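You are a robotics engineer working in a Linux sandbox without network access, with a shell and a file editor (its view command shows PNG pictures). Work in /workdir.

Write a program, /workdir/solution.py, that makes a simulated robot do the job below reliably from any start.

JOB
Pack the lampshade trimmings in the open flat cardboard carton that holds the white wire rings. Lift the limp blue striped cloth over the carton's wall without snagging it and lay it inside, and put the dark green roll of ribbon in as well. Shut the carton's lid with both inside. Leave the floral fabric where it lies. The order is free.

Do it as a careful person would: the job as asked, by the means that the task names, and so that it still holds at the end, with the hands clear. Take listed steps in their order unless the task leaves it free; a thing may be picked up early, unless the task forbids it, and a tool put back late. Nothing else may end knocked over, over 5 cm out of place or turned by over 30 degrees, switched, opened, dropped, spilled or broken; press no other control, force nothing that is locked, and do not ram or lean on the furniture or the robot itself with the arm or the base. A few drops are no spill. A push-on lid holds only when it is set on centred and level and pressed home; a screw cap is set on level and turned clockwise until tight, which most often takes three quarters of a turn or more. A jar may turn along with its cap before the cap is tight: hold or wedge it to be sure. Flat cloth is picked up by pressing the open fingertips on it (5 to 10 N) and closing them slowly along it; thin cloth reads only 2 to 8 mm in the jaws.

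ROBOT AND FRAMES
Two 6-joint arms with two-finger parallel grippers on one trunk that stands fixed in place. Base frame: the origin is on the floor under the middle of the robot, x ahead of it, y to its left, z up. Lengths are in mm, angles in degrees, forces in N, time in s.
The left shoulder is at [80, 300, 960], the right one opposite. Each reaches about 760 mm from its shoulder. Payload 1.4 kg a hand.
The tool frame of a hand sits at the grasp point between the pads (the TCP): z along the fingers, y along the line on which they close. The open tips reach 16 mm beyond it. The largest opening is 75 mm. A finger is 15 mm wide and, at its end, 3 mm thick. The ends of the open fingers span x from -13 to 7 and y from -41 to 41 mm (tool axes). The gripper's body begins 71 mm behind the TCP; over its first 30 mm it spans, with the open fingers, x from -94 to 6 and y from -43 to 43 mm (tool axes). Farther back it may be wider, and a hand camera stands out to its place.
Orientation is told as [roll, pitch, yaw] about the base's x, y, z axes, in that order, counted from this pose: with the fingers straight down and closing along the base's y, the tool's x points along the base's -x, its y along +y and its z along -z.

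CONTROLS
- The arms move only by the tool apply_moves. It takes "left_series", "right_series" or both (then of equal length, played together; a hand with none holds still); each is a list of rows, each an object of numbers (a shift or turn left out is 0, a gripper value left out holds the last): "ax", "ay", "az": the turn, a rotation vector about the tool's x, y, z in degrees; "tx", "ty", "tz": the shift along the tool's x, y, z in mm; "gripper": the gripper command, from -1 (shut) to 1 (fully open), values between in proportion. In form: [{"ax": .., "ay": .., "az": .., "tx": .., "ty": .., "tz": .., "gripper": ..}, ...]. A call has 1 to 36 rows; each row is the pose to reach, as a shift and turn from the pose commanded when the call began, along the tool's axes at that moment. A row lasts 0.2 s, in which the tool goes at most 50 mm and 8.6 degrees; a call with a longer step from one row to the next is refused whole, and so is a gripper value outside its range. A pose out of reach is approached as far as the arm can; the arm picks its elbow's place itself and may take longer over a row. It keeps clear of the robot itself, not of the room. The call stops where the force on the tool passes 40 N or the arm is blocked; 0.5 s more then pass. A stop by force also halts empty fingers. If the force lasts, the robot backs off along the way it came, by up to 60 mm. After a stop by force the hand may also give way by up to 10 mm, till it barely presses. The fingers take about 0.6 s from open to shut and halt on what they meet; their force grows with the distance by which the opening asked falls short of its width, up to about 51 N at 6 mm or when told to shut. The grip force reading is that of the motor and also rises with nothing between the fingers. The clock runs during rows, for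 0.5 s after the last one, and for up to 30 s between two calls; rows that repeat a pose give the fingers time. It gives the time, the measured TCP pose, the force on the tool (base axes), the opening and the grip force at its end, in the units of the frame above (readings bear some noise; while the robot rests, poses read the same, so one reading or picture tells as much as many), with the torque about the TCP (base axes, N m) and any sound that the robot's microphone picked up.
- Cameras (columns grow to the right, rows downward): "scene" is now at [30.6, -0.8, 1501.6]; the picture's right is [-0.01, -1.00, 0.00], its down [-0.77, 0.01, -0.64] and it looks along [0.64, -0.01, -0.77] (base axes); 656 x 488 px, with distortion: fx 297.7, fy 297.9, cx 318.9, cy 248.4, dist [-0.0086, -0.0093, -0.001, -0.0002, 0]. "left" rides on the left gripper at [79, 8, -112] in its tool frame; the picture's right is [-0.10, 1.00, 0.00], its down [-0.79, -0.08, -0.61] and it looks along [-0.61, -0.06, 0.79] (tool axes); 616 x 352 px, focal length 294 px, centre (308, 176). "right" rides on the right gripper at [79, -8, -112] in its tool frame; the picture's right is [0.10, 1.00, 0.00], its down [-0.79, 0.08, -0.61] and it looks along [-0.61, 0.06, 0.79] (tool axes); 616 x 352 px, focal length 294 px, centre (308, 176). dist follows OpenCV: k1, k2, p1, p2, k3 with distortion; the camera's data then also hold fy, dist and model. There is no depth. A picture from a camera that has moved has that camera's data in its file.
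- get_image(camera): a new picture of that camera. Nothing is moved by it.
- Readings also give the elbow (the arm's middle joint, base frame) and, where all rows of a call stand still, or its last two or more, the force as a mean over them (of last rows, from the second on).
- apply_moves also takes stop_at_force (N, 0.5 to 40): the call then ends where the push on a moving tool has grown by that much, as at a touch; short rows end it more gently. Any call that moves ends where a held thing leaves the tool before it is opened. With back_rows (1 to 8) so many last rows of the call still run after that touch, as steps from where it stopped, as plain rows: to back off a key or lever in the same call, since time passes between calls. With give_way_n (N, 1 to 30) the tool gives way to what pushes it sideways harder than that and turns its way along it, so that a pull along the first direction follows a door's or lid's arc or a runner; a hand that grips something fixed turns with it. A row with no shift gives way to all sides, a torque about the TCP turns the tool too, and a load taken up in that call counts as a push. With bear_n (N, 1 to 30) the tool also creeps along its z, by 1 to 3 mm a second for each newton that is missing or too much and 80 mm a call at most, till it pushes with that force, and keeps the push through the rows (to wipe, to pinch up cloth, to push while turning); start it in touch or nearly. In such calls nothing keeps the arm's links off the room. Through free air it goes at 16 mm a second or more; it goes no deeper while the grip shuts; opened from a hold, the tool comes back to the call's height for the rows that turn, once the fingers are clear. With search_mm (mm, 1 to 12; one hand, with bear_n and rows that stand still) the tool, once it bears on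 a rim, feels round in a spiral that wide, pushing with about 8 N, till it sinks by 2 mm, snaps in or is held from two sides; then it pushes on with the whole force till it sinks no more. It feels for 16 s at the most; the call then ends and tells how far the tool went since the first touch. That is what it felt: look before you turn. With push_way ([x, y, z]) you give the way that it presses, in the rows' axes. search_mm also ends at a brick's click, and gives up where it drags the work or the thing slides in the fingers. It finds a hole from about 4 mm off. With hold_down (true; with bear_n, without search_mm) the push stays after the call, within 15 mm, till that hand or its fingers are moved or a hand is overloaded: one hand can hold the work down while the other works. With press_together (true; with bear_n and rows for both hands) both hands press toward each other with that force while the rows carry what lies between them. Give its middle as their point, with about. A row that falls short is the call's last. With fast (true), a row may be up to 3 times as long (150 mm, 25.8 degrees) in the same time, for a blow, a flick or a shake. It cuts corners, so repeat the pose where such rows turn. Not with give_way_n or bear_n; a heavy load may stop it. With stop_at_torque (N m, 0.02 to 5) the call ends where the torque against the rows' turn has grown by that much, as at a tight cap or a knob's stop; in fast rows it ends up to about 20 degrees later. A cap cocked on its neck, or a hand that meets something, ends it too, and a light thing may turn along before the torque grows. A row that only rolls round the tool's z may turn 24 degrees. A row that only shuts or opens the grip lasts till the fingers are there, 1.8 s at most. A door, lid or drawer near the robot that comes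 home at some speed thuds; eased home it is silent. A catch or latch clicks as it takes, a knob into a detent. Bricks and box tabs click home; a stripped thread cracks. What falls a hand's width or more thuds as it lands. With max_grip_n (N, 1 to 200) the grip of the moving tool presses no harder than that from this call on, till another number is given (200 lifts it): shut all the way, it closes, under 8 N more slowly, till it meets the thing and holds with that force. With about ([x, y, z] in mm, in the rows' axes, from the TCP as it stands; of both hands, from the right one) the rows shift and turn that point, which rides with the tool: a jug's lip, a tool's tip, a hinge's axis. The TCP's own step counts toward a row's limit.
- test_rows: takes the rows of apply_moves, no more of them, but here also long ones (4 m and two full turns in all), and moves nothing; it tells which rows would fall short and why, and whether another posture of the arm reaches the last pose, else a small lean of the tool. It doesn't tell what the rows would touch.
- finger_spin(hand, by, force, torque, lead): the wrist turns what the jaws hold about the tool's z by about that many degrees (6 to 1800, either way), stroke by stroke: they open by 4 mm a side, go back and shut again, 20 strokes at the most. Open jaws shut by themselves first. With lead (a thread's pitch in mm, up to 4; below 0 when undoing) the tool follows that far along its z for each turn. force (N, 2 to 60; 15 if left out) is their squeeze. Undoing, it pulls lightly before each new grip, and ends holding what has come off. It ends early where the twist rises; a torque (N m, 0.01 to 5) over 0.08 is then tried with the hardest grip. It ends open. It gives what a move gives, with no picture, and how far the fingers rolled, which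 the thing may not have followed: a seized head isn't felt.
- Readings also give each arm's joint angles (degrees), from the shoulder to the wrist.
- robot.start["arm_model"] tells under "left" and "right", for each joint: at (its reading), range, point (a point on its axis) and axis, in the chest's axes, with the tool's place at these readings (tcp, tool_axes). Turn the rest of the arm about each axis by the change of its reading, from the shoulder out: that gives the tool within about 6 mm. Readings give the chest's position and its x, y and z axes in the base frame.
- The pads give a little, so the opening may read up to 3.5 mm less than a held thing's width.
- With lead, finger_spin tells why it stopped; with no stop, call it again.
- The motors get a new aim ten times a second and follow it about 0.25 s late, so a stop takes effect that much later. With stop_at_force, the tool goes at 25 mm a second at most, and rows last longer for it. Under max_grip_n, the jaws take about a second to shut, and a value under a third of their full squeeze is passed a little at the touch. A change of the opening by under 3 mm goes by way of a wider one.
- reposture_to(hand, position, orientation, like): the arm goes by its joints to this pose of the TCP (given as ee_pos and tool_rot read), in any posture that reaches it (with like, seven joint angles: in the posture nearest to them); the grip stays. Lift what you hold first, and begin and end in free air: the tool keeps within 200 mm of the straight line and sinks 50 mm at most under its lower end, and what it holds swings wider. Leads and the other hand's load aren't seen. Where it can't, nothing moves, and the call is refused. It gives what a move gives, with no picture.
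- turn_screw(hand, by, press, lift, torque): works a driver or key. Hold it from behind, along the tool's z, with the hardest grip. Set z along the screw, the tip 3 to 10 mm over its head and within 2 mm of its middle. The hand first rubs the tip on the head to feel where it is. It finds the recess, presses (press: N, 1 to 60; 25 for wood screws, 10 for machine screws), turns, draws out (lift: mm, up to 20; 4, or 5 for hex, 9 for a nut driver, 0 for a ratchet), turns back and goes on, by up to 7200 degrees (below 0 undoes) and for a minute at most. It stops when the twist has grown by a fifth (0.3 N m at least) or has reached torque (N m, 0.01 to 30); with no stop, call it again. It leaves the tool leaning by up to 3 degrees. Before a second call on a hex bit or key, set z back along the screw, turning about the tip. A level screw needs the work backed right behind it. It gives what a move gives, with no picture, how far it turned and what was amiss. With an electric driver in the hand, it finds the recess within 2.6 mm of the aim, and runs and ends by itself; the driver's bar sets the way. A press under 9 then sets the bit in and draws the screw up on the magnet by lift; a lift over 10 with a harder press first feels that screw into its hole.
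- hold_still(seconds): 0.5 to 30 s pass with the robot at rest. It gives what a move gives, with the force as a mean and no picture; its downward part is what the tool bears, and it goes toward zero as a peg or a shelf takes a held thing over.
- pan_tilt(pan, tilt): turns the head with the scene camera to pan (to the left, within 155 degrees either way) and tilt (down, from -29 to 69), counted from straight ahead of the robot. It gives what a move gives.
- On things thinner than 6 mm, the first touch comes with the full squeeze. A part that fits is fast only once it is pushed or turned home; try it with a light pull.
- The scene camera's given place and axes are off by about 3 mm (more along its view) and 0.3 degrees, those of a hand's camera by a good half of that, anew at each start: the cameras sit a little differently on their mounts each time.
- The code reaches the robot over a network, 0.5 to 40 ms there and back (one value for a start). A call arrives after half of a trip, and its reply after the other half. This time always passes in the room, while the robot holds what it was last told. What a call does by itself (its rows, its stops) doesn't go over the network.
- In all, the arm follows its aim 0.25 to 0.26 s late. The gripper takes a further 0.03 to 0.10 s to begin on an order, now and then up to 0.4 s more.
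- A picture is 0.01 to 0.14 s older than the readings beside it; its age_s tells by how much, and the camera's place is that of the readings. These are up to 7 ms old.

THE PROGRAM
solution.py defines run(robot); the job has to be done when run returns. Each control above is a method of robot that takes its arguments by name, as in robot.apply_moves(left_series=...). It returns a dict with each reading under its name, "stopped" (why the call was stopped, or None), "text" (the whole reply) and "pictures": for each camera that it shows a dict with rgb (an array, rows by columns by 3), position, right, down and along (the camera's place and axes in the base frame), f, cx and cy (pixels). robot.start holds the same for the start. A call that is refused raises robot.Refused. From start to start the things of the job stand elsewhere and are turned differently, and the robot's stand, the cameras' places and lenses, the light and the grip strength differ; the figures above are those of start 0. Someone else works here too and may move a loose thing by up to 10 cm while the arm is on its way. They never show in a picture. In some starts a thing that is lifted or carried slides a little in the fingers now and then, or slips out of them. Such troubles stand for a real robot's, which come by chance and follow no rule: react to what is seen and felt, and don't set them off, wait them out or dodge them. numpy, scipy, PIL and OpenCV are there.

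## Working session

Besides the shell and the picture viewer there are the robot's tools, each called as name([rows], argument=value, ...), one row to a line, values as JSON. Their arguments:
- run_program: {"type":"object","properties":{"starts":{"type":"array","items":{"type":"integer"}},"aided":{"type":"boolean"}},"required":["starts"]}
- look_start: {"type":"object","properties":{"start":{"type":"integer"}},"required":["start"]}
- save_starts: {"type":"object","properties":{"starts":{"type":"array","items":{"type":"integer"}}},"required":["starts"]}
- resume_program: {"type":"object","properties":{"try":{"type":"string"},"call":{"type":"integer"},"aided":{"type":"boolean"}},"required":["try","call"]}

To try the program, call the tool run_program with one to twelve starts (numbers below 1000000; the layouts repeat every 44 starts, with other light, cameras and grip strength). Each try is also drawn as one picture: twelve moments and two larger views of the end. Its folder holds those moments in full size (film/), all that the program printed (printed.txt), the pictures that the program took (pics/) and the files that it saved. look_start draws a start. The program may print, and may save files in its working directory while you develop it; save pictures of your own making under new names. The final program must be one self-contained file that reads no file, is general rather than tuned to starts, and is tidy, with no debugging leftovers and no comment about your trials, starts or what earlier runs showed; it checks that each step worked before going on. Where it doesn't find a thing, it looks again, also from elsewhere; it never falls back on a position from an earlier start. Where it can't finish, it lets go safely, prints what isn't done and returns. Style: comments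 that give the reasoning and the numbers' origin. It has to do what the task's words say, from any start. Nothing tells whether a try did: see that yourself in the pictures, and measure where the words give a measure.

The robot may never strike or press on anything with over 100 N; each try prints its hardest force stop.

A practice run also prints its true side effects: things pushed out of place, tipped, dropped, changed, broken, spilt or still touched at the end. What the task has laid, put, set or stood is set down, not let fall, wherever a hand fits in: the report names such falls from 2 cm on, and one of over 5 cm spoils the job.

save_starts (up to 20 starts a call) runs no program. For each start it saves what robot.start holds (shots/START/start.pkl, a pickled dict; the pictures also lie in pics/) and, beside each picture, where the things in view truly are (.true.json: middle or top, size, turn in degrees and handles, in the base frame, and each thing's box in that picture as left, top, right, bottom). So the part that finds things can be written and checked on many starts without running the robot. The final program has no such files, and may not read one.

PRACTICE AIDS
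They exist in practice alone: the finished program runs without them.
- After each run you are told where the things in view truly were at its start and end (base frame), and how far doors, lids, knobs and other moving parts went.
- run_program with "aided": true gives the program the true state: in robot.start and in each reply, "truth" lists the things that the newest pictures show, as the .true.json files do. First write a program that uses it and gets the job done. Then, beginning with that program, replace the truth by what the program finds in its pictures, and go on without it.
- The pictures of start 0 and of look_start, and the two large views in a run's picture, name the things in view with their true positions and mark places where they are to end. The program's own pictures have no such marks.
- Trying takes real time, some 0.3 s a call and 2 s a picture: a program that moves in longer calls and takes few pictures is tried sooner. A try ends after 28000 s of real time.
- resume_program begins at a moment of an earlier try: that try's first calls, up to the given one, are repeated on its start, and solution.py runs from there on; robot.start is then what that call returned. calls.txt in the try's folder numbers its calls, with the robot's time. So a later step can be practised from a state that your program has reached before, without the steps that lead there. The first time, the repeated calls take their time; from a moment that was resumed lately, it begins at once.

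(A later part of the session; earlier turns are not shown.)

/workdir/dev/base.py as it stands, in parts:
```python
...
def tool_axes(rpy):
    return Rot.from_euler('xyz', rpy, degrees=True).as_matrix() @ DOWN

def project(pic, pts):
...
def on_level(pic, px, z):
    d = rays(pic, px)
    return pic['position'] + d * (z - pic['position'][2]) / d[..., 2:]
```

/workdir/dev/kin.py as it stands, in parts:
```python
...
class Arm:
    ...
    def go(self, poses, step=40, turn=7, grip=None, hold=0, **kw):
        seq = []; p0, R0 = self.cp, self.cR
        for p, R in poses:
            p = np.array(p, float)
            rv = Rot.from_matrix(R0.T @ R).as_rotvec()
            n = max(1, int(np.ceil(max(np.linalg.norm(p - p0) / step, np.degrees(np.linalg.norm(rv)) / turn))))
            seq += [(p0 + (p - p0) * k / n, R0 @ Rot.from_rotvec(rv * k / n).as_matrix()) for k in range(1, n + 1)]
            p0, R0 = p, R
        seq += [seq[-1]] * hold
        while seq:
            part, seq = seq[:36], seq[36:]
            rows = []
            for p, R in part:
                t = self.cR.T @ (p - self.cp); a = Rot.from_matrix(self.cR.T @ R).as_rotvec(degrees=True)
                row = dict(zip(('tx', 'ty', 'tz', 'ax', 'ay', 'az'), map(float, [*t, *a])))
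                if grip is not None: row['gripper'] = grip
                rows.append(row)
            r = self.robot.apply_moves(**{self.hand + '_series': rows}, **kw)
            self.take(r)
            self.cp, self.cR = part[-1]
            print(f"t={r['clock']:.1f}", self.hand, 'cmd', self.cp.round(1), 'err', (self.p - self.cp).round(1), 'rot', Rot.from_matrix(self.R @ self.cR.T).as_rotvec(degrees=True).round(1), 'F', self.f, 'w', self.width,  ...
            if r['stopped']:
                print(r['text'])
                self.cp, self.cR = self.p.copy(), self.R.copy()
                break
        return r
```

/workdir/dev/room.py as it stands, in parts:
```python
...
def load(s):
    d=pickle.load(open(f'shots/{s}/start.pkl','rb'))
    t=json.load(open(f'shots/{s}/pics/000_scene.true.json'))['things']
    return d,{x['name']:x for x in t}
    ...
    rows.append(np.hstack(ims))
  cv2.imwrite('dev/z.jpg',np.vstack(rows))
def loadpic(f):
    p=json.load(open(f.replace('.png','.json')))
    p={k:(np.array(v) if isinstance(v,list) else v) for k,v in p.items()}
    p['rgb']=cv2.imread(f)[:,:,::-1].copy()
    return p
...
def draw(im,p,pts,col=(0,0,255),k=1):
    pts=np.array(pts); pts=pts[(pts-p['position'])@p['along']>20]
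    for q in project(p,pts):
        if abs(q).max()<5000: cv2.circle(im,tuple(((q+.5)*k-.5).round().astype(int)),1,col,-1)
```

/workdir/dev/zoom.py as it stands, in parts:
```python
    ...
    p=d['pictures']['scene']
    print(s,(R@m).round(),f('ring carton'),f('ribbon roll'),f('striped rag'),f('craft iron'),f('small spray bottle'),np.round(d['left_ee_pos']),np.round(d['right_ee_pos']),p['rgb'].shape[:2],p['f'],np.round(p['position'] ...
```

run_program(starts=[1])

```text
start 1: the program ran to its end; ended at 26 s after 20 calls; force stops 0; side effects: none; picture: runs/007_start1/film.png
truly, at the start (base frame, mm): ribbon roll middle [233.0, 122.0, 786.0], turned -103.0 degrees; ring carton middle [544.0, -36.0, 798.0], turned -43.0 degrees; striped rag middle [413.0, 204.0, 788.0], its own corners [[357.0, 187.0, 773.0], [363.0, 160.0, 798.0], [472.0, 116.0, 782.0], [369.0, 216.0, 782.0]], 27% lying open; ring carton lid middle [661.0, 91.0, 972.0], turned to 105.1 degrees (shut 0.0, open 120.0); iron rest middle [495.0, 368.0, 779.0], turned 135.0 degrees; wool pressing mat middle [276.0, 347.0, 766.0], turned -45.0 degrees; floral fabric piece middle [180.0, 387.0, 773.0], its own corners [[-43.0, 411.0, 772.0], [207.0, 186.0, 772.0], [381.0, 357.0, 780.0], [133.0, 581.0, 772.0]], 100% lying open; iron dial middle [699.0, 192.0, 807.0], turned to 0.0 degrees (shut 0.0, open 240.0); craft iron middle [688.0, 204.0, 817.0], turned 132.0 degrees; wire ring middle [538.0, -34.0, 765.0], turned 137.0 degrees; wire ring middle [552.0, -40.0, 768.0], turned 179.0 degrees; small spray bottle middle [629.0, 601.0, 872.0], turned -25.0 degrees
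truly, at the end (base frame, mm): ribbon roll middle [233.0, 122.0, 786.0], turned -103.0 degrees; ring carton middle [544.0, -36.0, 798.0], turned -43.0 degrees; striped rag middle [413.0, 204.0, 788.0], its own corners [[357.0, 187.0, 773.0], [363.0, 160.0, 798.0], [472.0, 116.0, 782.0], [369.0, 216.0, 782.0]], 27% lying open; ring carton lid middle [661.0, 91.0, 972.0], turned to 105.1 degrees (shut 0.0, open 120.0); wire ring middle [538.0, -34.0, 765.0], turned 137.0 degrees; wire ring middle [552.0, -40.0, 768.0], turned 179.0 degrees; iron rest middle [495.0, 368.0, 779.0], turned 135.0 degrees; wool pressing mat middle [276.0, 347.0, 766.0], turned -45.0 degrees; iron dial middle [699.0, 192.0, 807.0], turned to 0.0 degrees (shut 0.0, open 240.0); craft iron middle [688.0, 204.0, 817.0], turned 132.0 degrees; floral fabric piece middle [180.0, 387.0, 773.0], its own corners [[-43.0, 411.0, 772.0], [207.0, 186.0, 772.0], [381.0, 357.0, 780.0], [133.0, 581.0, 772.0]], 100% lying open
truly, parts that move: ring carton lid turns from 0 (shut) to 120 (open) degrees: 105.1 at the start, 105.1 to 105.1 on the way, 105.1 at the end; iron dial turns from 0 (shut) to 240 (open) degrees: 0 at the start, 0 to 0 on the way, 0 at the end
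t=4.2 right cmd [ 420. -190. 1090.] err [-0.8 -1.1 -1.1] rot [-0.3 -0.2 -0.4] F [-3.7  0.9 -2.3] w 75.0 0.0 q [  3.   7.   0.  80.  68.  46. -56.] None []
t=7.8 left cmd [ 470.  270. 1200.] err [ 2.9  0.2 -0.8] rot [-0.1  0.7  0.1] F [3.1 0.6 2.3] w 75.0 0.0 q [  4. -21.   0. 116.  -4.  89.   0.] None []
t=9.1 left cmd [ 480.  120. 1220.] err [-1.6  1.3 -0.9] rot [-0.2  0.4 -0.1] F [-4.   3.2 -4.9] w 75.0 0.0 q [ 23. -12.   0. 105.  -3.  90.   0.] None []
t=12.2 left cmd [ 480.  120. 1220.] err [ 0.3 -0.2  2.8] rot [ 0.4 -0.2  0.1] F [0.7 0.9 0.1] w 75.0 0.1 q [ 15. -11.   0. 114. -13.  82.  90.] None []
t=15.4 left cmd [ 480.  120. 1220.] err [-1.3  1.   0.1] rot [-0.2  0.1 -0.2] F [0.6 1.8 0.8] w 0.0 40.1 q [ 23. -12.   0. 105.  -3.  90.   0.] None []
t=17.2 left cmd [ 480.  200. 1080.] err [-0.9 -1.5  3.7] rot [-0.1 -0.1  0. ] F [ 2.5 -2.   3.9] w 0.0 40.0 q [ 13. -14.   0. 129. -15.  88.  -0.] None []
t=19.6 left cmd [400. 120. 980.] err [-0.5  3.8  0.7] rot [ 0.2 -0.4  0.1] F [-7.   4.9 -3.9] w 0.0 39.9 q [28. 15.  0. 87. 57. 91.  2.] None []
t=22.8 left cmd [400. 120. 980.] err [ 0.7 -0.5 -2.4] rot [ 0.5  0.4 -0.3] F [ 3.8 -1.6  0.9] w 0.0 40.5 q [ 21.   8.   0. 100.  53.  89.  86.] None []
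t=24.5 left cmd [400. 120. 980.] err [ 0.5 -0.5 -2.5] rot [ 0.4  0.4 -0.2] F [ 3.6 -1.9  0.7] w 75.0 0.1 q [ 21.   7.   0. 100.  53.  89.  86.] None []
t=26.4 right cmd [ 330. -190.  960.] err [18.4  2.3 26.7] rot [  1.5  -0.7 -10.3] F [1.5 0.5 1.6] w 75.0 0.0 q [   5.   14.    0.   93.   87.   46. -111.] None []
```

```bash
cd /workdir; d=$(ls -d runs/* | tail -1); ls $d $d/film; python3 -c "
import cv2,sys
i=cv2.imread('$d/film.png');print(i.shape)"
```

```text
runs/007_start1:
calls.txt
film
film.png
pics
printed.txt
solution.py
survey.pkl

runs/007_start1/film:
00_0s.png
01_8s.png
02_8s.png
03_9s.png
04_12s.png
05_12s.png
06_15s.png
07_15s.png
08_20s.png
09_26s.png
10_26s.png
11_26s.png
(1000, 1280, 3)
```

```bash
cd /workdir; cat > dev/t.py <<'E'
import sys; sys.path.insert(0,'dev')
from room import *
out=pickle.load(open('runs/007_start1/survey.pkl','rb'))
ims=[]
for i,plane,off in [(0,'y',-60),(2,'y',-60),(1,'x',0),(4,'x',0),(6,'y',-44),(7,'y',-44)]:
    c,p,r=out[i]; R=tool_axes(r['left_tool_rot']); t=np.array(r['left_ee_pos'])
    z,a=np.meshgrid(np.arange(-320,40,2/3),np.arange(-160,140,2/3))
    P=np.dstack([a,0*a+off,z] if plane=='x' else [0*a+off,a,z])@R.T+t
    q=project(p,P).astype(np.float32)
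    im=cv2.remap(p['rgb'][:,:,::-1],q[...,0],q[...,1],cv2.INTER_CUBIC); im=(255*(im/255.)**.6).astype(np.uint8)
    for k in range(-300,40,50):
        cv2.putText(im,str(k),(int((k+320)*1.5),12),0,.4,(0,0,255))
        for j in range(-150,140,50):
            cv2.circle(im,(int((k+320)*1.5),int((j+160)*1.5)),1,(0,0,255),-1); cv2.putText(im,plane+str(j),(0,int((j+160)*1.5)+5),0,.4,(0,0,255))
    print(i,(R.T@(p['position']-t)).round())
    ims.append(im)
cv2.imwrite('dev/z.jpg',np.vstack([np.hstack(ims[:3]),np.hstack(ims[3:])]))
E
python3 dev/t.py
```

```text
0 [-265. -288. -379.]
2 [-266. -288. -378.]
1 [ 283. -267. -381.]
4 [-203. -413.  -57.]
6 [ 408. -203.  -62.]
7 [ 409. -202.  -62.]
```

View /workdir/dev/z.jpg

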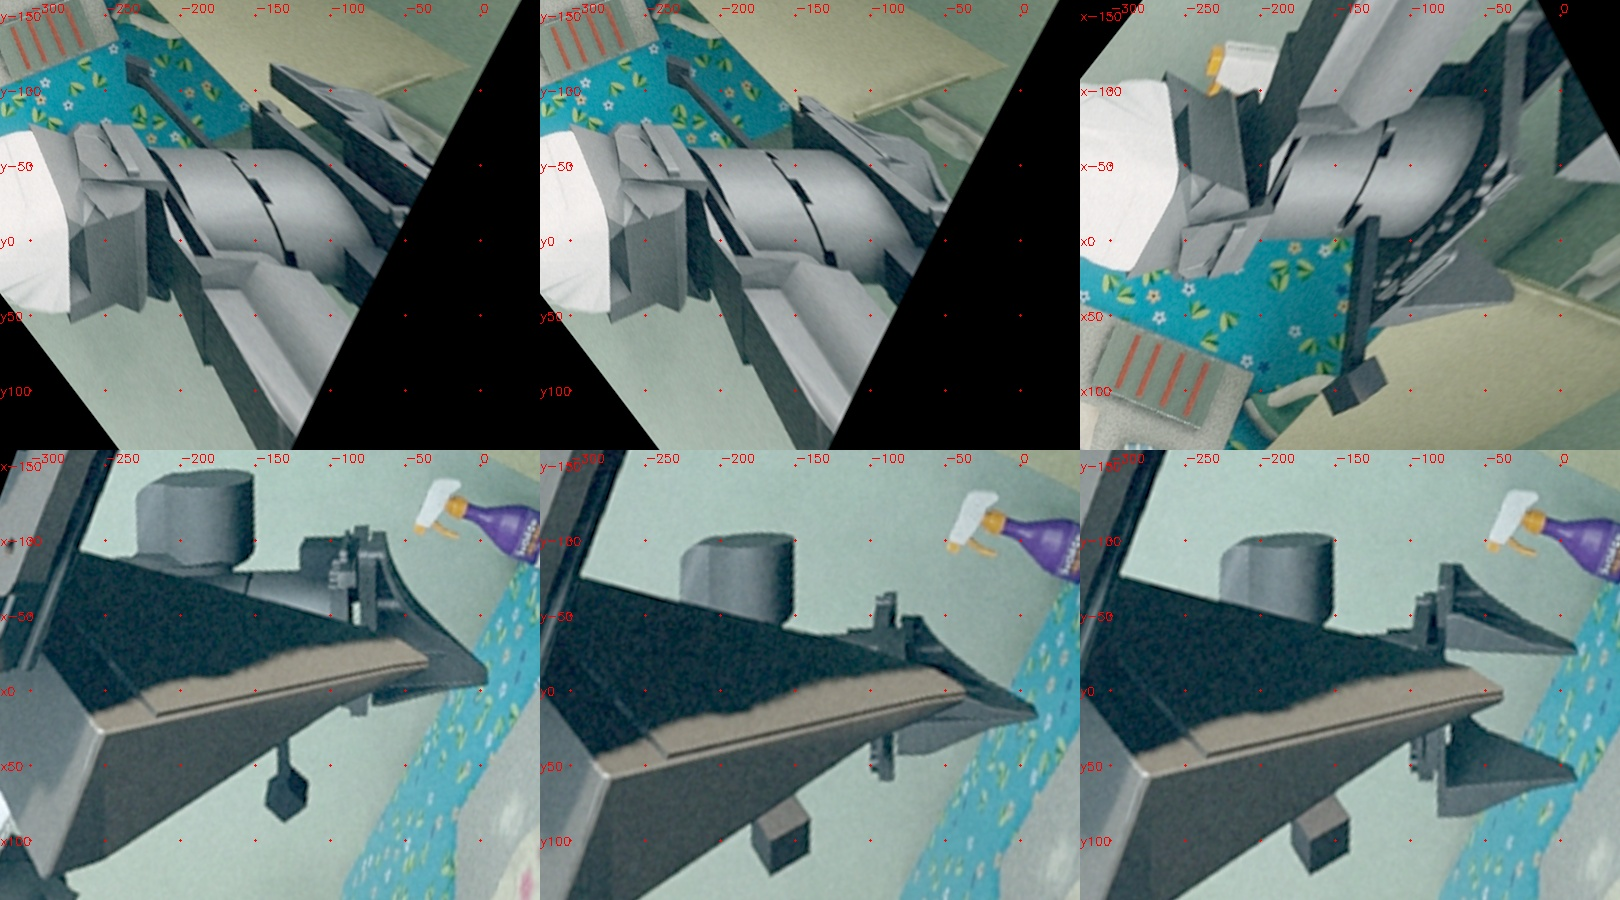

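View /workdir/runs/007_start1/film.png

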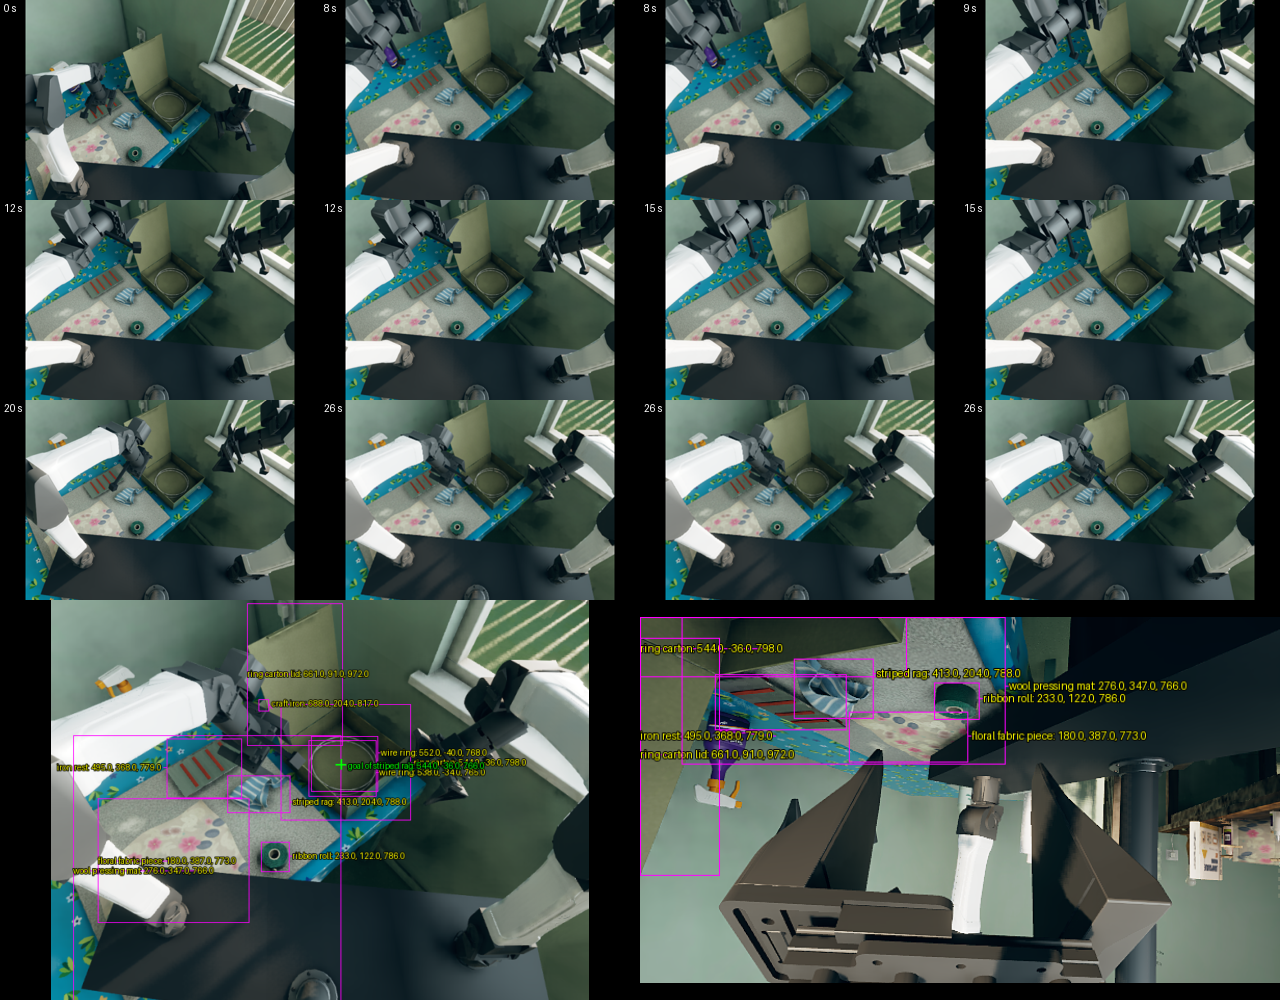

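```bash
cd /workdir; cat > dev/t.py <<'E'
import sys; sys.path.insert(0,'dev')
from room import *
p=loadpic('runs/004_start1/pics/004_left.png'); p2=loadpic('runs/004_start1/pics/007_left.png'); p3=loadpic('runs/004_start1/pics/005_scene.png')
for z in (880,893,905): print(z,on_level(p,[[192,0],[52,340]],z).round()[:,0],on_level(p2,[[178,0],[22,340]],z).round()[:,0],on_level(p3,[[300,408],[540,424]],z).round()[:,0])
d,T=load(4); print(on_level(d['pictures']['scene'],[[500,333],[558,465],[75,470]],893).round())
ims=[]
for s in [0,2,4,6,7,9,11,13,20,26,28,30,33,35,39,43]:
    d,T=load(s); p=d['pictures']['scene']
    f=np.log(cv2.GaussianBlur(p['rgb'].astype(np.float32),(0,0),1)+12)
    c=project(p,np.array(T['ring carton']['centre'])+[0,50,60]).astype(int)
    a=f[...,0]-f[...,1]; b=f[...,1]-f[...,2]
    im=np.dstack([128+0*a-400*(a+b-.1),128+600*(b-.2),128+600*(a+.15)]).clip(0,255).astype(np.uint8)
    sl=np.s_[c[1]-130:c[1]+150,c[0]-120:c[0]+120]
    ims+= [(255*(p['rgb'][:,:,::-1][sl]/255.)**.7).astype(np.uint8),im[sl]]
cv2.imwrite('dev/z.jpg',np.vstack([np.hstack(ims[i:i+8]) for i in range(0,32,8)]))
E
python3 dev/t.py
```

```text
880 [159. 179.] [169. 168.] [158. 158.]
893 [162. 179.] [172. 171.] [155. 155.]
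905 [164. 180.] [174. 174.] [153. 153.]
[[ 156. -390.  893.]
 [ -71. -403.  893.]
 [ -15.  408.  893.]]
```

View /workdir/dev/z.jpg

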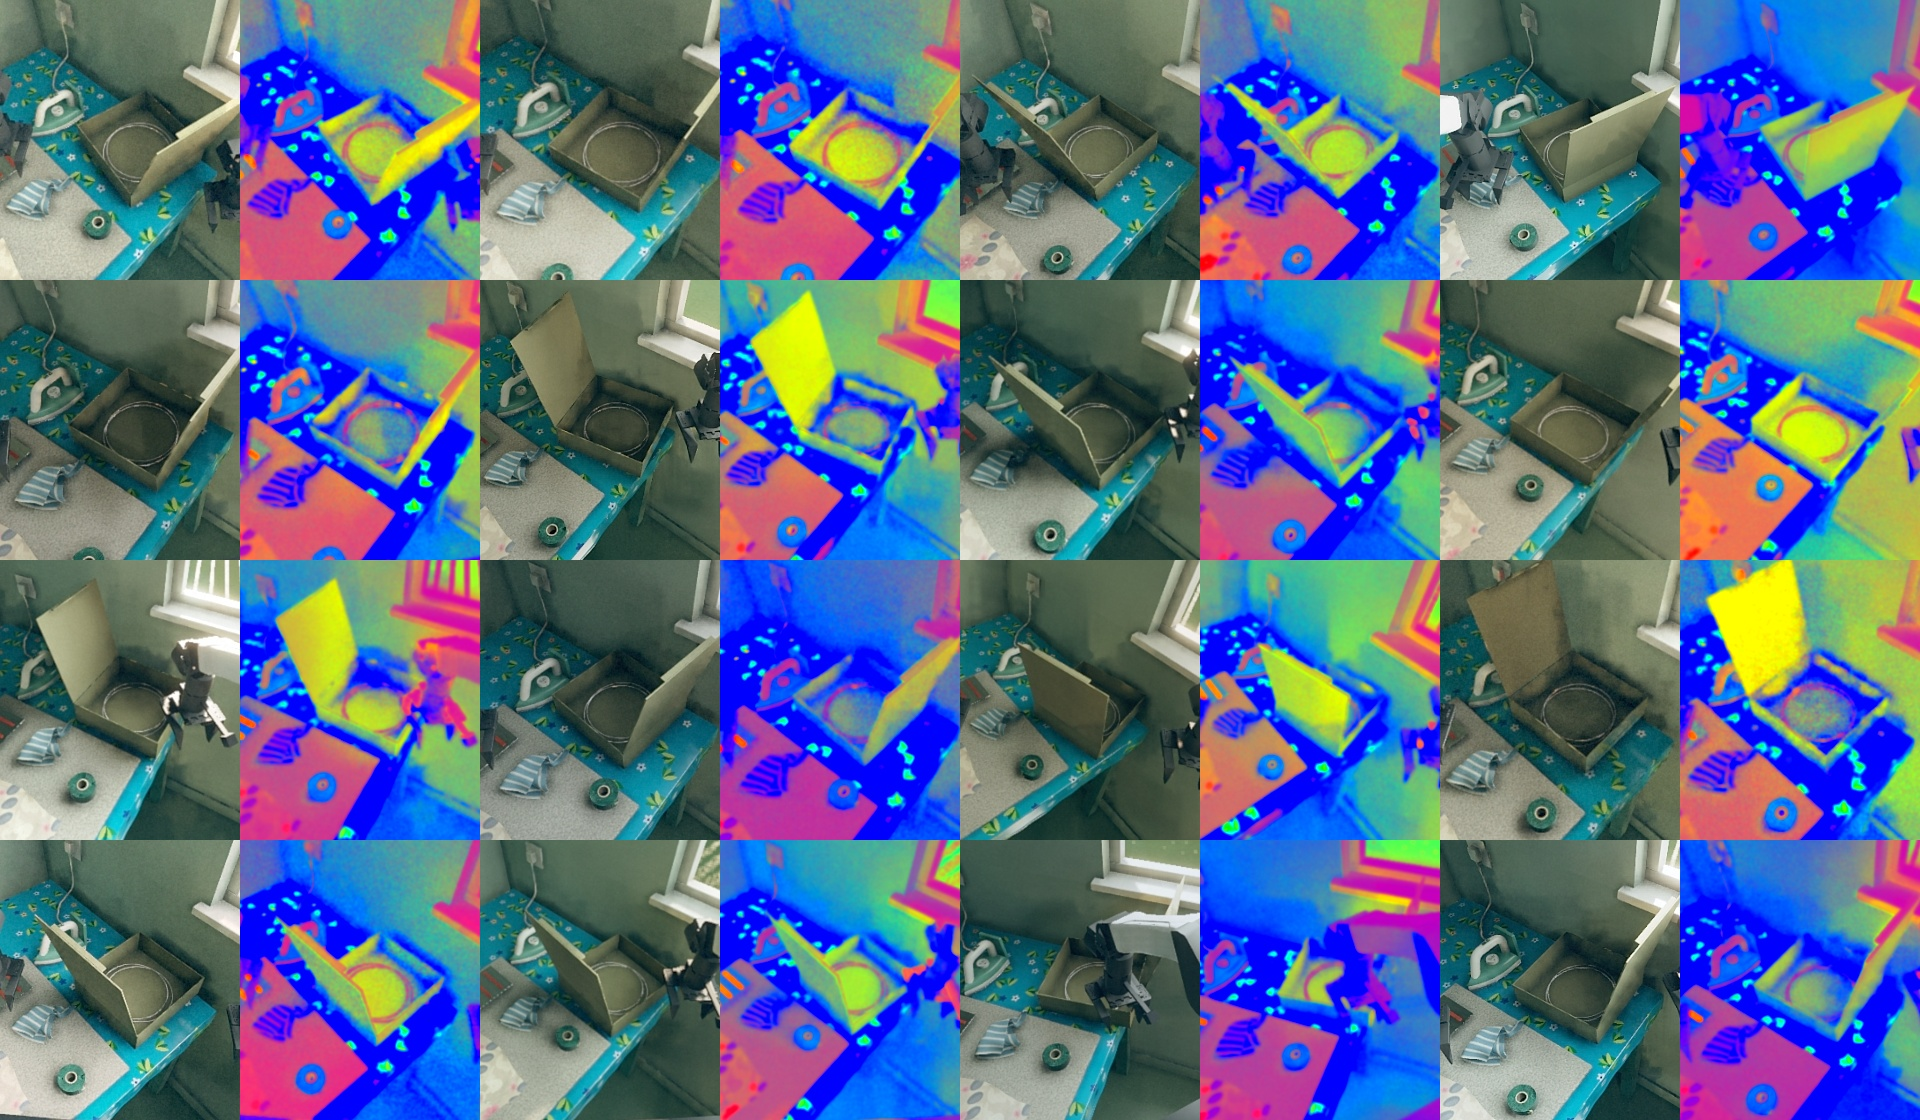

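```bash
cd /workdir; mkdir -p src; cat > src/a_head.py <<'E'
"""Pack the ribbon roll and the striped cloth into the ring carton and shut its lid.

The head camera finds the table, the carton, the roll and the cloth; the hand cameras aim each
grip. A model of the arms, made of spheres, chooses the hand, its poses and its way round the open
lid. Lengths are in mm and angles in degrees, in the robot's base frame.
"""
from dataclasses import dataclass, replace

import cv2
import numpy as np
from scipy.spatial.transform import Rotation

# Heights and sizes of the things, as measured on them.
TABLE_Z = 760.0
MAT_Z = 772.0                    # the wool mat is 12 mm thick
FLOOR_Z = 763.0                  # inside the carton, on 3 mm card
RIM_Z = 837.0
HALF_X, HALF_Y = 125.0, 135.0    # the carton along its hinge and across it
LID_LENGTH = 272.0
LID_OPEN = 105.0                 # where the crease holds the open lid; refined from the picture
ROLL_RADIUS, ROLL_HEIGHT, CORE_RADIUS = 31.5, 29.0, 11.5

UP = np.array([0.0, 0.0, 1.0])
FINGERS_DOWN = np.diag([-1.0, 1.0, -1.0])    # the tool's axes (columns) at roll = pitch = yaw = 0
SIDE = {"left": 1.0, "right": -1.0}


def unit(v):
    return v / np.linalg.norm(v, axis=-1, keepdims=True)


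def dot(a, b):
    return (a * b).sum(-1)


def vectors(x, y, z):
    return np.stack(np.broadcast_arrays(x, y, z), -1).astype(float)


def turn(axis, angle):
    """Rotation matrices about the base's axis 0, 1 or 2, for one angle or an array of them."""
    a = np.radians(angle)
    i, j = (axis + 1) % 3, (axis + 2) % 3
    m = np.zeros(np.shape(a) + (3, 3))
    m[..., axis, axis] = 1
    m[..., i, i] = m[..., j, j] = np.cos(a)
    m[..., j, i], m[..., i, j] = np.sin(a), -np.sin(a)
    return m


def attitude(heading, lean, roll=0.0):
    """Tool axes with the fingers leaning from straight down toward a heading, then rolled.

    Without roll the two fingertips are level with each other.
    """
    return turn(2, heading) @ turn(1, -lean) @ turn(2, roll) @ FINGERS_DOWN


E
cat > src/b_arm.py <<'E'
# ---------------------------------------------------------------- the arms' geometry

# Link lengths and joint ranges, from robot.start["arm_model"] (its third joint is fixed).
FOOT = np.array([60.0, 300.0, 960.0])        # the left arm's upright axis at shoulder height
SHOULDER_OUT, UPPER_ARM, FOREARM, FOREARM_SKEW, WRIST = 20.0, 264.0, 252.3, 13.77, 74.0
WRIST_TO_TCP = np.array([44.0, 0.0, 166.3])
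JOINT_LOW = np.array([-148.0, -88.0, 2.0, -88.0, 2.0, -118.0])
JOINT_HIGH = np.array([173.0, 118.0, 175.0, 88.0, 178.0, 118.0])
FULL_OPENING = 75.0
TIP = 16.0                                   # the fingertips beyond the TCP


def foot(hand):
    return FOOT * [1, SIDE[hand], 1]


def bearing(hand, point):
    """The heading from the arm's upright axis to a point."""
    d = point - foot(hand)
    return np.degrees(np.arctan2(d[..., 1], d[..., 0]))


def chain(hand, q):
    """Shoulder, elbow, wrist pitch joint, wrist centre and TCP at joints q, each with its axes."""
    s = SIDE[hand]
    plane = turn(2, -s * q[..., 0])
    upper = plane @ turn(1, q[..., 1])
    fore = upper @ turn(1, q[..., 2] - FOREARM_SKEW)
    wrist = upper @ turn(1, q[..., 2] + q[..., 3])
    tool = wrist @ turn(0, s * (90 - q[..., 4])) @ turn(2, -s * q[..., 5])
    steps = [foot(hand) + SHOULDER_OUT * plane[..., 0], UPPER_ARM * upper[..., 2],
             FOREARM * fore[..., 2], WRIST * wrist[..., 2], tool @ WRIST_TO_TCP]
    return list(zip(np.cumsum(steps, 0), (upper, fore, wrist, wrist, tool)))


def tool_pose(hand, q):
    return chain(hand, q)[-1]


def joints(hand, position, axes):
    """Joint angles for tool poses, and the slack: how far each pose is from being out of reach.

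    The slack is the least of the mm left before the arm is stretched and of the degrees left to a
    joint's end, counted as 3 mm each (about what a degree of the wrist moves the fingertips).
    """
    s = SIDE[hand]
    centre = position - axes @ WRIST_TO_TCP
    heading = bearing(hand, centre)
    plane = turn(2, heading)
    out, across, x, z = plane[..., 0], plane[..., 1], axes[..., 0], axes[..., 2]
    link = unit(z - dot(z, across)[..., None] * across)
    span = centre - WRIST * link - foot(hand) - SHOULDER_OUT * out
    length = np.linalg.norm(span, axis=-1)
    bend = np.arccos(np.clip((length**2 - UPPER_ARM**2 - FOREARM**2) / (2 * UPPER_ARM * FOREARM), -1, 1))
    shoulder = (np.arctan2(dot(span, out), span[..., 2])
                - np.arctan2(FOREARM * np.sin(bend), UPPER_ARM + FOREARM * np.cos(bend)))
    elbow = bend + np.radians(FOREARM_SKEW)
    pitch = np.arctan2(dot(link, out), link[..., 2]) % (2 * np.pi) - shoulder - elbow
    yaw = np.pi / 2 + s * np.arcsin(np.clip(dot(z, across), -1, 1))
    unrolled = np.cross(across, link)
    roll = -s * np.arctan2(dot(np.cross(unrolled, x), z), dot(unrolled, x))
    q = np.degrees(np.stack([-s * np.radians(heading), shoulder, elbow, pitch, yaw, roll], -1))
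    to_end = np.minimum(q - JOINT_LOW, JOINT_HIGH - q).min(-1)
    return q, np.minimum(UPPER_ARM + FOREARM - length, 3 * to_end)


# Spheres (x, y, z, radius) in tool axes, from the gripper's stated spans and side views of it.
# A finger's y counts outward from its pad.
FINGER = np.array([[-3, 1, 9, 7], [-8, 3, -8, 12], [-16, 4, -30, 19], [-14, 9, -58, 22],
                   [-45, 9, -58, 22], [-75, 10, -72, 23], [-4, 23, -74, 13], [-84, 23, -74, 13]], float)
PALM = np.array([[x, y, -88, 21] for x in (-12, -44, -76) for y in (-38, 38)]
                + [[-44, 0, -115, 38], [-44, 0, -155, 34], [-44, 0, -195, 36], [-80, 0, -108, 20],
                   [15, 3, -120, 11], [35, 4, -121, 11], [55, 6, -122, 11], [88, 9, -124, 21]], float)
TIP_SPHERES = 6      # the first spheres of arm_spheres(): the last 45 mm of both fingers


def arm_spheres(hand, q, opening):
    """Centres (..., n, 3) and radii (n) of spheres that cover the hand and the arm."""
    (shoulder, _), (elbow, fore), (pitch, wrist), (centre, _), (tcp, tool) = chain(hand, q)
    finger = FINGER + [0, opening / 2, 0, 0]
    fingers = np.stack([finger, finger * [1, -1, 1, 1]], 1).reshape(-1, 4)
    local = np.vstack([fingers, PALM * [1, SIDE[hand], 1, 1]])
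    crank = elbow + fore @ [-58.0, 0.0, 14.0]    # the forearm starts 60 mm beside the elbow's axis
    links = [(centre + wrist @ [-66.0, 0.0, -12.0], 43), (pitch, 42), (elbow, 55), (crank, 55)]
    links += [(crank + k * (pitch - crank), 38) for k in (0.2, 0.36, 0.52, 0.68, 0.84)]
    links += [(shoulder + k * (elbow - shoulder), 42) for k in (0.0, 0.2, 0.4, 0.6, 0.8)]
    on_tool = tcp[..., None, :] + local[:, :3] @ np.swapaxes(tool, -1, -2)
    return (np.concatenate([on_tool, np.stack([c for c, _ in links], -2)], -2),
            np.concatenate([local[:, 3], [r for _, r in links]]))


# ---------------------------------------------------------------- the carton

@dataclass(frozen=True)
class Carton:
    """Its own x runs along the hinge, which is on the rim at +y; its z counts from the floor."""
    x: float
    y: float
    yaw: float
    lid: float

    def to_base(self, points):
        return np.asarray(points) @ turn(2, self.yaw).T + [self.x, self.y, 0]

    def to_own(self, points):
        return (np.asarray(points) - [self.x, self.y, 0]) @ turn(2, self.yaw)

    def depth_inside(self, points):
        """How far within the walls points lie, seen from above (negative outside)."""
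        return ([HALF_X, HALF_Y] - np.abs(self.to_own(points)[..., :2])).min(-1)


def on_lid(along, out, angle, off=0.0):
    """In the carton's axes: a point `out` from the hinge and `off` the lid's outer face."""
    c, s = np.cos(np.radians(angle)), np.sin(np.radians(angle))
    return vectors(along, HALF_Y - out * c + off * s, RIM_Z + out * s + off * c)


E
cat > src/c_see.py <<'E'
# ---------------------------------------------------------------- seeing

PLATE_X, PLATE_Y, PLATE_Z = 165.0, 410.0, 893.0    # front, sides and top of the robot's chest plate


class View:
    """A picture with its camera; `free` marks the pixels that the robot itself does not cover."""

    def __init__(self, picture, spheres=()):
        self.rgb = np.asarray(picture["rgb"], np.float32)
        self.eye = np.asarray(picture["position"], float)
        self.axes = np.array([picture["right"], picture["down"], picture["along"]], float)
        self.focal = np.array([picture["f"], picture.get("fy", picture["f"])])
        self.centre = np.array([picture["cx"], picture["cy"]])
        self.dist = picture.get("dist", np.zeros(5))
        self.free = np.ones(self.rgb.shape[:2], np.float32)
        for centre, radius in spheres:
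            if (centre - self.eye) @ self.axes[2] > 2 * radius:
                sight = unit(centre - self.eye)
                side = unit(np.cross(sight, self.axes[1]))
                self.cover(centre + circle(radius + 10, 12) @ [side, np.cross(sight, side)])
        if len(spheres):
            self.cover(vectors([PLATE_X, PLATE_X, -100, -100], [PLATE_Y, -PLATE_Y, -PLATE_Y, PLATE_Y], PLATE_Z))

    def cover(self, outline):
        cv2.fillConvexPoly(self.free, self.project(outline).round().astype(np.int32), 0)

    def project(self, points):
        local = (points - self.eye) @ self.axes.T
        x, y = np.moveaxis(local[..., :2] / np.maximum(local[..., 2:], 1), -1, 0)
        k1, k2, p1, p2, k3 = self.dist
        r2 = np.minimum(x * x + y * y, 3)    # beyond the picture's corners the polynomial folds back
        gain = 1 + r2 * (k1 + r2 * (k2 + r2 * k3))
        bent = np.stack([x * gain + 2 * p1 * x * y + p2 * (r2 + 2 * x * x),
                         y * gain + 2 * p2 * x * y + p1 * (r2 + 2 * y * y)], -1)
        return self.centre + self.focal * bent

    def from_above(self, middle, reach, step):
        """The level square round `middle` as seen from above: places, log colours and where seen.

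        In log colours, differences between channels are hues that hold in light and in shade; the
        12 added keeps the grain of dark pixels from counting as colour.
        """
        ticks = np.arange(-reach, reach + step / 2, step)
        places = middle + vectors(ticks[:, None], ticks, 0)
        pixels = self.project(places).astype(np.float32)
        colours = np.log(cv2.remap(self.rgb, pixels, None, cv2.INTER_LINEAR) + 12)
        return places, colours, cv2.remap(self.free, pixels, None, cv2.INTER_LINEAR) > 0.99


def circle(radius, count):
    a = np.arange(count) * 2 * np.pi / count
    return radius * np.stack([np.cos(a), np.sin(a)], -1)


def blur(image, sigma):
    return cv2.GaussianBlur(image.astype(np.float32), (0, 0), sigma)


def morph(mask, operation, radius):
    disc = cv2.getStructuringElement(cv2.MORPH_ELLIPSE, (2 * radius + 1,) * 2)
    return cv2.morphologyEx(mask.astype(np.uint8), operation, disc) > 0


def find_table(view):
    """The sides of the turquoise table as (outward directions, distances), or None."""
    places, colours, seen = view.from_above(vectors(550, 100, TABLE_Z), 700, 4)
    red, green, blue = np.moveaxis(blur(colours, 1), -1, 0)
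    turquoise = morph(seen & (blue - red > 0.8) & (blue - green > -0.05), cv2.MORPH_OPEN, 3)
    if turquoise.sum() < 2500:    # 0.04 square metres
        return None
    # Long straight borders pile up in a few bins when they are seen along the table's axes.
    solid = morph(turquoise, cv2.MORPH_CLOSE, 8)
    border = places[morph(solid, cv2.MORPH_GRADIENT, 1) & morph(seen, cv2.MORPH_ERODE, 5)]

    def piling(yaw):
        bins = ((border @ turn(2, yaw))[:, :2] / 6 + 1000).astype(int)
        return sum((np.bincount(b) ** 2).sum() for b in bins.T)

    sides = turn(2, max(range(90), key=piling) + np.arange(0, 360, 90))[..., 0]
    return sides, np.percentile(places[turquoise] @ sides.T, 99.8, axis=0)


EDGE_BINS = 16


def edge_maps(view, sigma):
    """For each direction in the picture: how clearly (0 to 1) an edge or a line runs that way."""
    colours = blur(np.log(view.rgb + 12), 0.7)
    gx, gy = (cv2.Scharr(colours, -1, *d, scale=1 / 32) for d in ((1, 0), (0, 1)))
    xx, xy, yy = (blur(dot(a, b), 1.0) for a, b in ((gx, gx), (gx, gy), (gy, gy)))
    maps = []
    for c, s in circle(1, 2 * EDGE_BINS)[:EDGE_BINS]:
        along = np.sqrt(np.abs(c * c * xx + 2 * c * s * xy + s * s * yy))
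        across = np.sqrt(np.abs(s * s * xx - 2 * c * s * xy + c * c * yy))
        clear = np.maximum(across - 1.5 * along, 0)
        # Saturating lets the faint rim count nearly as much as the bright window. Patterned
        # surfaces reach about 0.15 by chance; what the robot hides counts neither way.
        maps.append(blur((clear / (clear + 0.03) - 0.15) * view.free, sigma))
    return np.array(maps)


def carton_edges(lid, spacing):
    """Points along the carton's edges in its own axes, and the bit of edge each one stands for."""
    corners = np.array([[-1, 1], [-1, -1], [1, -1], [1, 1]]) * [HALF_X, HALF_Y]
    rim, base = vectors(*corners.T, RIM_Z), vectors(*corners.T, TABLE_Z)
    top = on_lid(np.array([-HALF_X, HALF_X]), LID_LENGTH, lid)
    edges = [(rim[0], top[0]), (top[0], top[1]), (top[1], rim[3])] if lid > 10 else []
    for i in range(4):
        edges += [(rim[i - 1], rim[i]), (base[i - 1], base[i]), (base[i], rim[i])]
    points, bits = [], []
    for a, b in edges:
        n = round(np.linalg.norm(b - a) / spacing)
        points += [a + (k + 0.5) / n * (b - a) for k in range(n)]
        bits += [(b - a) / n] * n
    return np.array(points), np.array(bits)


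def hidden_by_carton(points, eye, lid):
    """Whether a wall or the lid stands between points and the eye (all in the carton's axes)."""
    def through(p, e, axis, level, low, high):
        with np.errstate(divide="ignore", invalid="ignore"):
            share = (level - p[..., axis]) / (e[..., axis] - p[..., axis])
            hit = (share > 0.004) & (share < 1)    # a face does not hide its own edges
            for k in {0, 1, 2} - {axis}:
                at = p[..., k] + share * (e[..., k] - p[..., k])
                hit &= (at > low[k]) & (at < high[k])
        return hit

    hinge, tilt = vectors(0, HALF_Y, RIM_Z), turn(0, -lid)
    hidden = through((points - hinge) @ tilt, (eye - hinge) @ tilt, 2, 0, (-HALF_X, -LID_LENGTH), (HALF_X, 0))
    for axis, level in ((0, -HALF_X), (0, HALF_X), (1, -HALF_Y), (1, HALF_Y)):
        hidden |= through(points, eye, axis, level, (-HALF_X, -HALF_Y, TABLE_Z), (HALF_X, HALF_Y, RIM_Z))
    return hidden


def edge_support(view, maps, poses, lid, spacing):
    """For carton poses (x, y, yaw): the edge evidence along its outline, and the pixels in view."""
    points, bits = carton_edges(lid, spacing)
    back, origin = turn(2, -poses[:, 2]), vectors(poses[:, :1], poses[:, 1:2], 0)
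    pixels = view.project(points @ back + origin)
    run = view.project((points + bits) @ back + origin) - pixels
    direction = np.round(np.arctan2(run[..., 1], run[..., 0]) / np.pi * EDGE_BINS).astype(int) % EDGE_BINS
    within = np.clip(pixels, 0, np.array(view.free.shape[::-1]) - 1)
    column, row = np.moveaxis(within.round().astype(int), -1, 0)
    shown = ~hidden_by_carton(points, (view.eye - origin) @ np.swapaxes(back, 1, 2), lid)
    length = np.linalg.norm(run, axis=-1) * (shown & (within == pixels).all(-1))
    return dot(maps[direction, row, column], length), dot(view.free[row, column], length)


def grid(*ticks):
    return np.stack(np.meshgrid(*ticks, indexing="ij"), -1).reshape(-1, len(ticks)).astype(float)


def fit_carton(view, poses, lid):
    """The carton whose outline fits best near one of the poses, with the fit's worth and length.

    The worth is the mean evidence over the pixels of outline in view.
    """
    wide, sharp = edge_maps(view, 2.5), edge_maps(view, 0.8)
    rough = np.concatenate([edge_support(view, wide, part, lid, 35)[0]
                            for part in np.array_split(poses, len(poses) // 2000 + 1)])
    nudges, fits = grid(*[(0, -2, -1, 1, 2)] * 3), []
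    for _ in range(6):
        pose, angle = poses[rough.argmax()], lid
        rough[(np.abs(poses - pose) < [35, 35, 12]).all(-1)] = -np.inf
        for maps, step in ((wide, 4), (sharp, 2), (sharp, 1), (sharp, 1)):
            trials = pose + nudges * step * [1, 1, 0.4]    # 0.4 degrees move a wall's end by 1 mm
            angles = angle + step * np.array([0, -0.5, 0.5] if lid > 10 else [0])
            support = np.array([edge_support(view, maps, trials, a, 12) for a in angles])
            i, j = np.unravel_index(support[:, 0].argmax(), support[:, 0].shape)
            pose, angle = trials[j], angles[i]
        fits.append((*support[i, :, j], Carton(*pose, angle)))
    evidence, length, carton = max(fits, key=lambda fit: fit[0])
    return carton, evidence / max(length, 1), length


def carton_places(view, table):
    """Poses (x, y, yaw) worth trying: on the table, where little tablecloth shows."""
    places, colours, _ = view.from_above(vectors(550, 0, (TABLE_Z + RIM_Z) / 2), 480, 4)
    bare = blur(colours[..., 2] - colours[..., 0] > 0.8, 12) > 0.2
    sides, distances = table
    likely = ~bare & (places @ sides.T < distances - 30).all(-1) & (places[..., 0] > PLATE_X + HALF_X)
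    spots = places[::4, ::4][likely[::4, ::4]]
    return np.array([(x, y, yaw) for x, y, _ in spots for yaw in range(0, 360, 6)])


E
cat > dev/common.py <<'E'
import glob,pickle,json,sys,time
for f in sorted(glob.glob('/workdir/src/*.py')): exec(compile(open(f).read(),f,'exec'))
def load(s):
    d=pickle.load(open(f'/workdir/shots/{s}/start.pkl','rb'))
    t=json.load(open(f'/workdir/shots/{s}/pics/000_scene.true.json'))['things']
    return d,{x['name']:x for x in t}
def getq(d,h): return np.delete(np.array(d[h+'_joint angles'],float),2)
def sview(d):
    sp=[x for h in SIDE for x in zip(*arm_spheres(h,getq(d,h),d[h+'_width']))]
    return View(d['pictures']['scene'],sp)
def loadpic(f):
    p=json.load(open(f.replace('.png','.json')))
    p['rgb']=cv2.imread(f)[:,:,::-1].copy()
    return p
E
cat > dev/tcarton.py <<'E'
from common import *
d,T=load(13)
for h in SIDE:
    q=getq(d,h); p,R=tool_pose(h,q); print(p.round(1),d[h+'_ee_pos'],joints(h,p,R))
    q=np.array([20,10,100,30,60,-70.]); print(joints(h,*tool_pose(h,q)))
print(tool_pose('right',np.array([-1.5, -20.4, 135.2, 33.3, 65.3, -33.8]))[0], tool_pose('left',np.array([31.8, 36.8, 78.5, 29.4, 88.4, 27.0]))[0])
for s in range(48):
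    d,T=load(s); v=sview(d); t0=time.time()
    tb=find_table(v); m=np.array(T['wool pressing mat']['centre'])
    P=carton_places(v,tb)
    c,w,l=fit_carton(v,P,LID_OPEN); t=T['ring carton']
    print(s,'tab',np.degrees(np.arctan2(tb[0][0,1],tb[0][0,0])).round(),(tb[1]-tb[0]@m).round(),len(P),'err %.0f %.0f %.1f lid %.1f w %.2f l %.0f  %.1fs'%(c.x-t['centre'][0],c.y-t['centre'][1],(c.yaw-t['yaw']+180)%360-180,c.lid,w,l,time.time()-t0))
E
cd dev; python3 tcarton.py
```

```text
[398.4 300.7 885.7] [398.5, 301.0, 885.8] (array([-0.1, 26.7, 93.1, 59.9, 90. , -0.2]), np.float64(84.30000000000007))
(array([ 20.,  10., 100.,  30.,  60., -70.]), np.float64(139.3247632493066))
[ 377.3 -409.3  885.8] [377.3, -408.9, 885.5] (array([-16.6,  26. ,  94.2,  59.9,  90.4, -17.1]), np.float64(84.30000000000011))
(array([ 20.,  10., 100.,  30.,  60., -70.]), np.float64(139.3247632493066))
[ 330.06829562 -259.8020557   940.07609414] [499.04999422  -1.18049421 902.69886611]
0 tab 45.0 [554. 263. 303. 617.] 34260 err 2 3 0.6 lid 106.5 w 0.50 l 907  1.9s
1 tab 45.0 [556. 330. 313. 617.] 57780 err 3 -1 0.2 lid 104.5 w 0.54 l 1149  2.2s
2 tab 44.0 [566.   7. 295. 611.] 43200 err 0 1 -0.4 lid 105.5 w 0.53 l 1064  1.9s
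3 tab 47.0 [538. 379. 329. 606.] 54720 err 2 3 0.2 lid 103.5 w 0.62 l 941  2.1s
4 tab 45.0 [558. 435. 310. 609.] 49200 err -2 5 -0.4 lid 105.0 w 0.53 l 886  2.0s
5 tab 45.0 [578. 450. 313. 633.] 43200 err 5 0 0.6 lid 106.5 w 0.52 l 835  2.3s
6 tab 45.0 [557. 379. 322. 617.] 40320 err -2 4 0.4 lid 105.5 w 0.50 l 811  2.0s
7 tab 45.0 [551.   7. 303. 603.] 39060 err -3 4 -0.6 lid 106.0 w 0.52 l 1025  1.8s
8 tab 44.0 [584. 441. 302. 616.] 44580 err 3 3 0.4 lid 107.0 w 0.51 l 874  2.0s
9 tab 45.0 [561. 391. 302. 602.] 55620 err 5 5 0.8 lid 105.0 w 0.57 l 922  2.2s
10 tab 44.0 [565. 385. 314. 607.] 45420 err 3 3 -0.2 lid 104.5 w 0.61 l 958  1.9s
11 tab 46.0 [559. 348. 312. 621.] 50220 err 0 0 0.4 lid 106.0 w 0.47 l 897  2.0s
12 tab 45.0 [547. -59. 308. 602.] 32520 err -4 5 1.2 lid 106.0 w 0.45 l 996  1.6s
13 tab 45.0 [563. 519. 294. 606.] 67560 err -2 7 0.4 lid 105.5 w 0.53 l 973  2.4s
14 tab 45.0 [561.  52. 336. 616.] 45300 err 0 3 0.8 lid 105.5 w 0.55 l 990  1.9s
15 tab 45.0 [563. 389. 305. 607.] 55440 err 8 3 1.0 lid 104.0 w 0.56 l 1006  2.2s
16 tab 45.0 [552. 371. 308. 607.] 45540 err 1 3 0.6 lid 106.0 w 0.52 l 849  1.9s
17 tab 44.0 [553. 493. 321. 595.] 44100 err -11 5 -0.6 lid 104.0 w 0.56 l 1011  1.9s
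18 tab 45.0 [558. 325. 305. 606.] 57060 err 6 0 0.0 lid 105.0 w 0.57 l 1019  3.1s
19 tab 27.0 [683. 401. 232. 649.] 62280 err 0 -6 0.2 lid 104.5 w 0.54 l 1038  3.3s
20 tab 45.0 [566. 214. 308. 615.] 74280 err -1 7 -0.8 lid 105.5 w 0.53 l 743  2.8sTraceback (most recent call last):
  File "/workdir/dev/tcarton.py", line 10, in <module>
    P=carton_places(v,tb)
  File "/workdir/src/c_see.py", line 182, in carton_places
    sides, distances = table
    ^^^^^^^^^^^^^^^^
TypeError: cannot unpack non-iterable NoneType object
```

```bash
cd /workdir/dev; cat > t.py <<'E'
from common import *
ims=[]; S=[]
for s in range(48):
    d,T=load(s); v=sview(d); m=np.array(T['wool pressing mat']['centre'])
    def col(v,c,r):
        P,C,seen=v.from_above(np.array(c,float),r,2); C=blur(C,.7)[seen]; return C[:,2]-C[:,0],C[:,2]-C[:,1],C[:,1]
    uv=lambda u,vv,z:[m[0]+(u+vv)*.7071,m[1]+(u-vv)*.7071,z]
    row=[]
    for c,r in [(uv(-270,250,760),8),(uv(450,400,760),80),(uv(-100,90,772),15)]:
        row+=[np.median(x) for x in col(v,c,r)]
    br,bg,g=col(v,[*T['striped rag']['centre'][:2],800],25); o=np.argsort(br); n=len(o)
    for sl in (o[int(.5*n):int(.9*n)],o[:int(.15*n)]): row+=[np.median(x[sl]) for x in (br,bg,g)]
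    row+=[np.median(x) for x in col(v,np.array([*T['ribbon roll']['centre'][:2],801])+[0,22,0],4)]
    S.append(row)
    if s in (19,21,11,30,25,12,36,46):
        P,C,seen=v.from_above(vectors(550,100,760),700,4); C=blur(C,1)
        ims+=[((np.exp(C)-12)*(.4+.6*seen[...,None]))[::-1,::-1,::-1].astype(np.uint8),cv2.applyColorMap(((C[...,2]-C[...,0])*128*seen).clip(0,255).astype(np.uint8),cv2.COLORMAP_JET)[::-1,::-1]]
S=np.array(S); np.set_printoptions(precision=2,suppress=True,linewidth=150)
for i,n in enumerate(['table near','table far','mat','cloth blue','cloth white','roll']):
    print(n,'b-r',np.nanpercentile(S[:,3*i],[0,10,50,90,100]),'b-g',np.nanpercentile(S[:,3*i+1],[0,10,50,90,100]),'g',np.nanpercentile(S[:,3*i+2],[0,50,100]))
print('cloth-mat',np.nanpercentile(S[:,9:12]-S[:,6:9],[0,10,50,90,100],axis=0).T)
cv2.imwrite('z.jpg',np.vstack([np.hstack(ims[i:i+4]) for i in range(0,16,4)]))
E
python3 t.py 2>&1 | grep -v -i -e warn -e 'return\|ret ='
```

```text
table near b-r [1.15 1.67 2.44 2.71 2.85] b-g [0.05 0.08 0.14 0.18 0.2 ] g [4.75 5.07 5.37]
table far b-r [-0.27  1.27  1.62  1.84  2.13] b-g [-0.32  0.03  0.1   0.17  0.2 ] g [3.82 4.25 5.04]
mat b-r [-0.22 -0.14 -0.07 -0.02  0.02] b-g [-0.19 -0.15 -0.1  -0.06 -0.04] g [4.81 5.16 5.41]
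cloth blue b-r [0.18 0.24 0.34 0.4  0.46] b-g [-0.06 -0.01  0.02  0.06  0.07] g [4.28 4.97 5.28]
cloth white b-r [-0.01  0.05  0.11  0.15  0.19] b-g [-0.1  -0.07 -0.02  0.01  0.01] g [4.7  5.24 5.46]
roll b-r [-0.13  0.34  0.59  0.74  0.8 ] b-g [-0.27 -0.23 -0.19 -0.14 -0.13] g [4.21 4.6  5.  ]
cloth-mat [[ 0.28  0.34  0.4   0.47  0.54]
 [ 0.08  0.1   0.13  0.14  0.14]
 [-0.86 -0.43 -0.16 -0.11 -0.06]]
```

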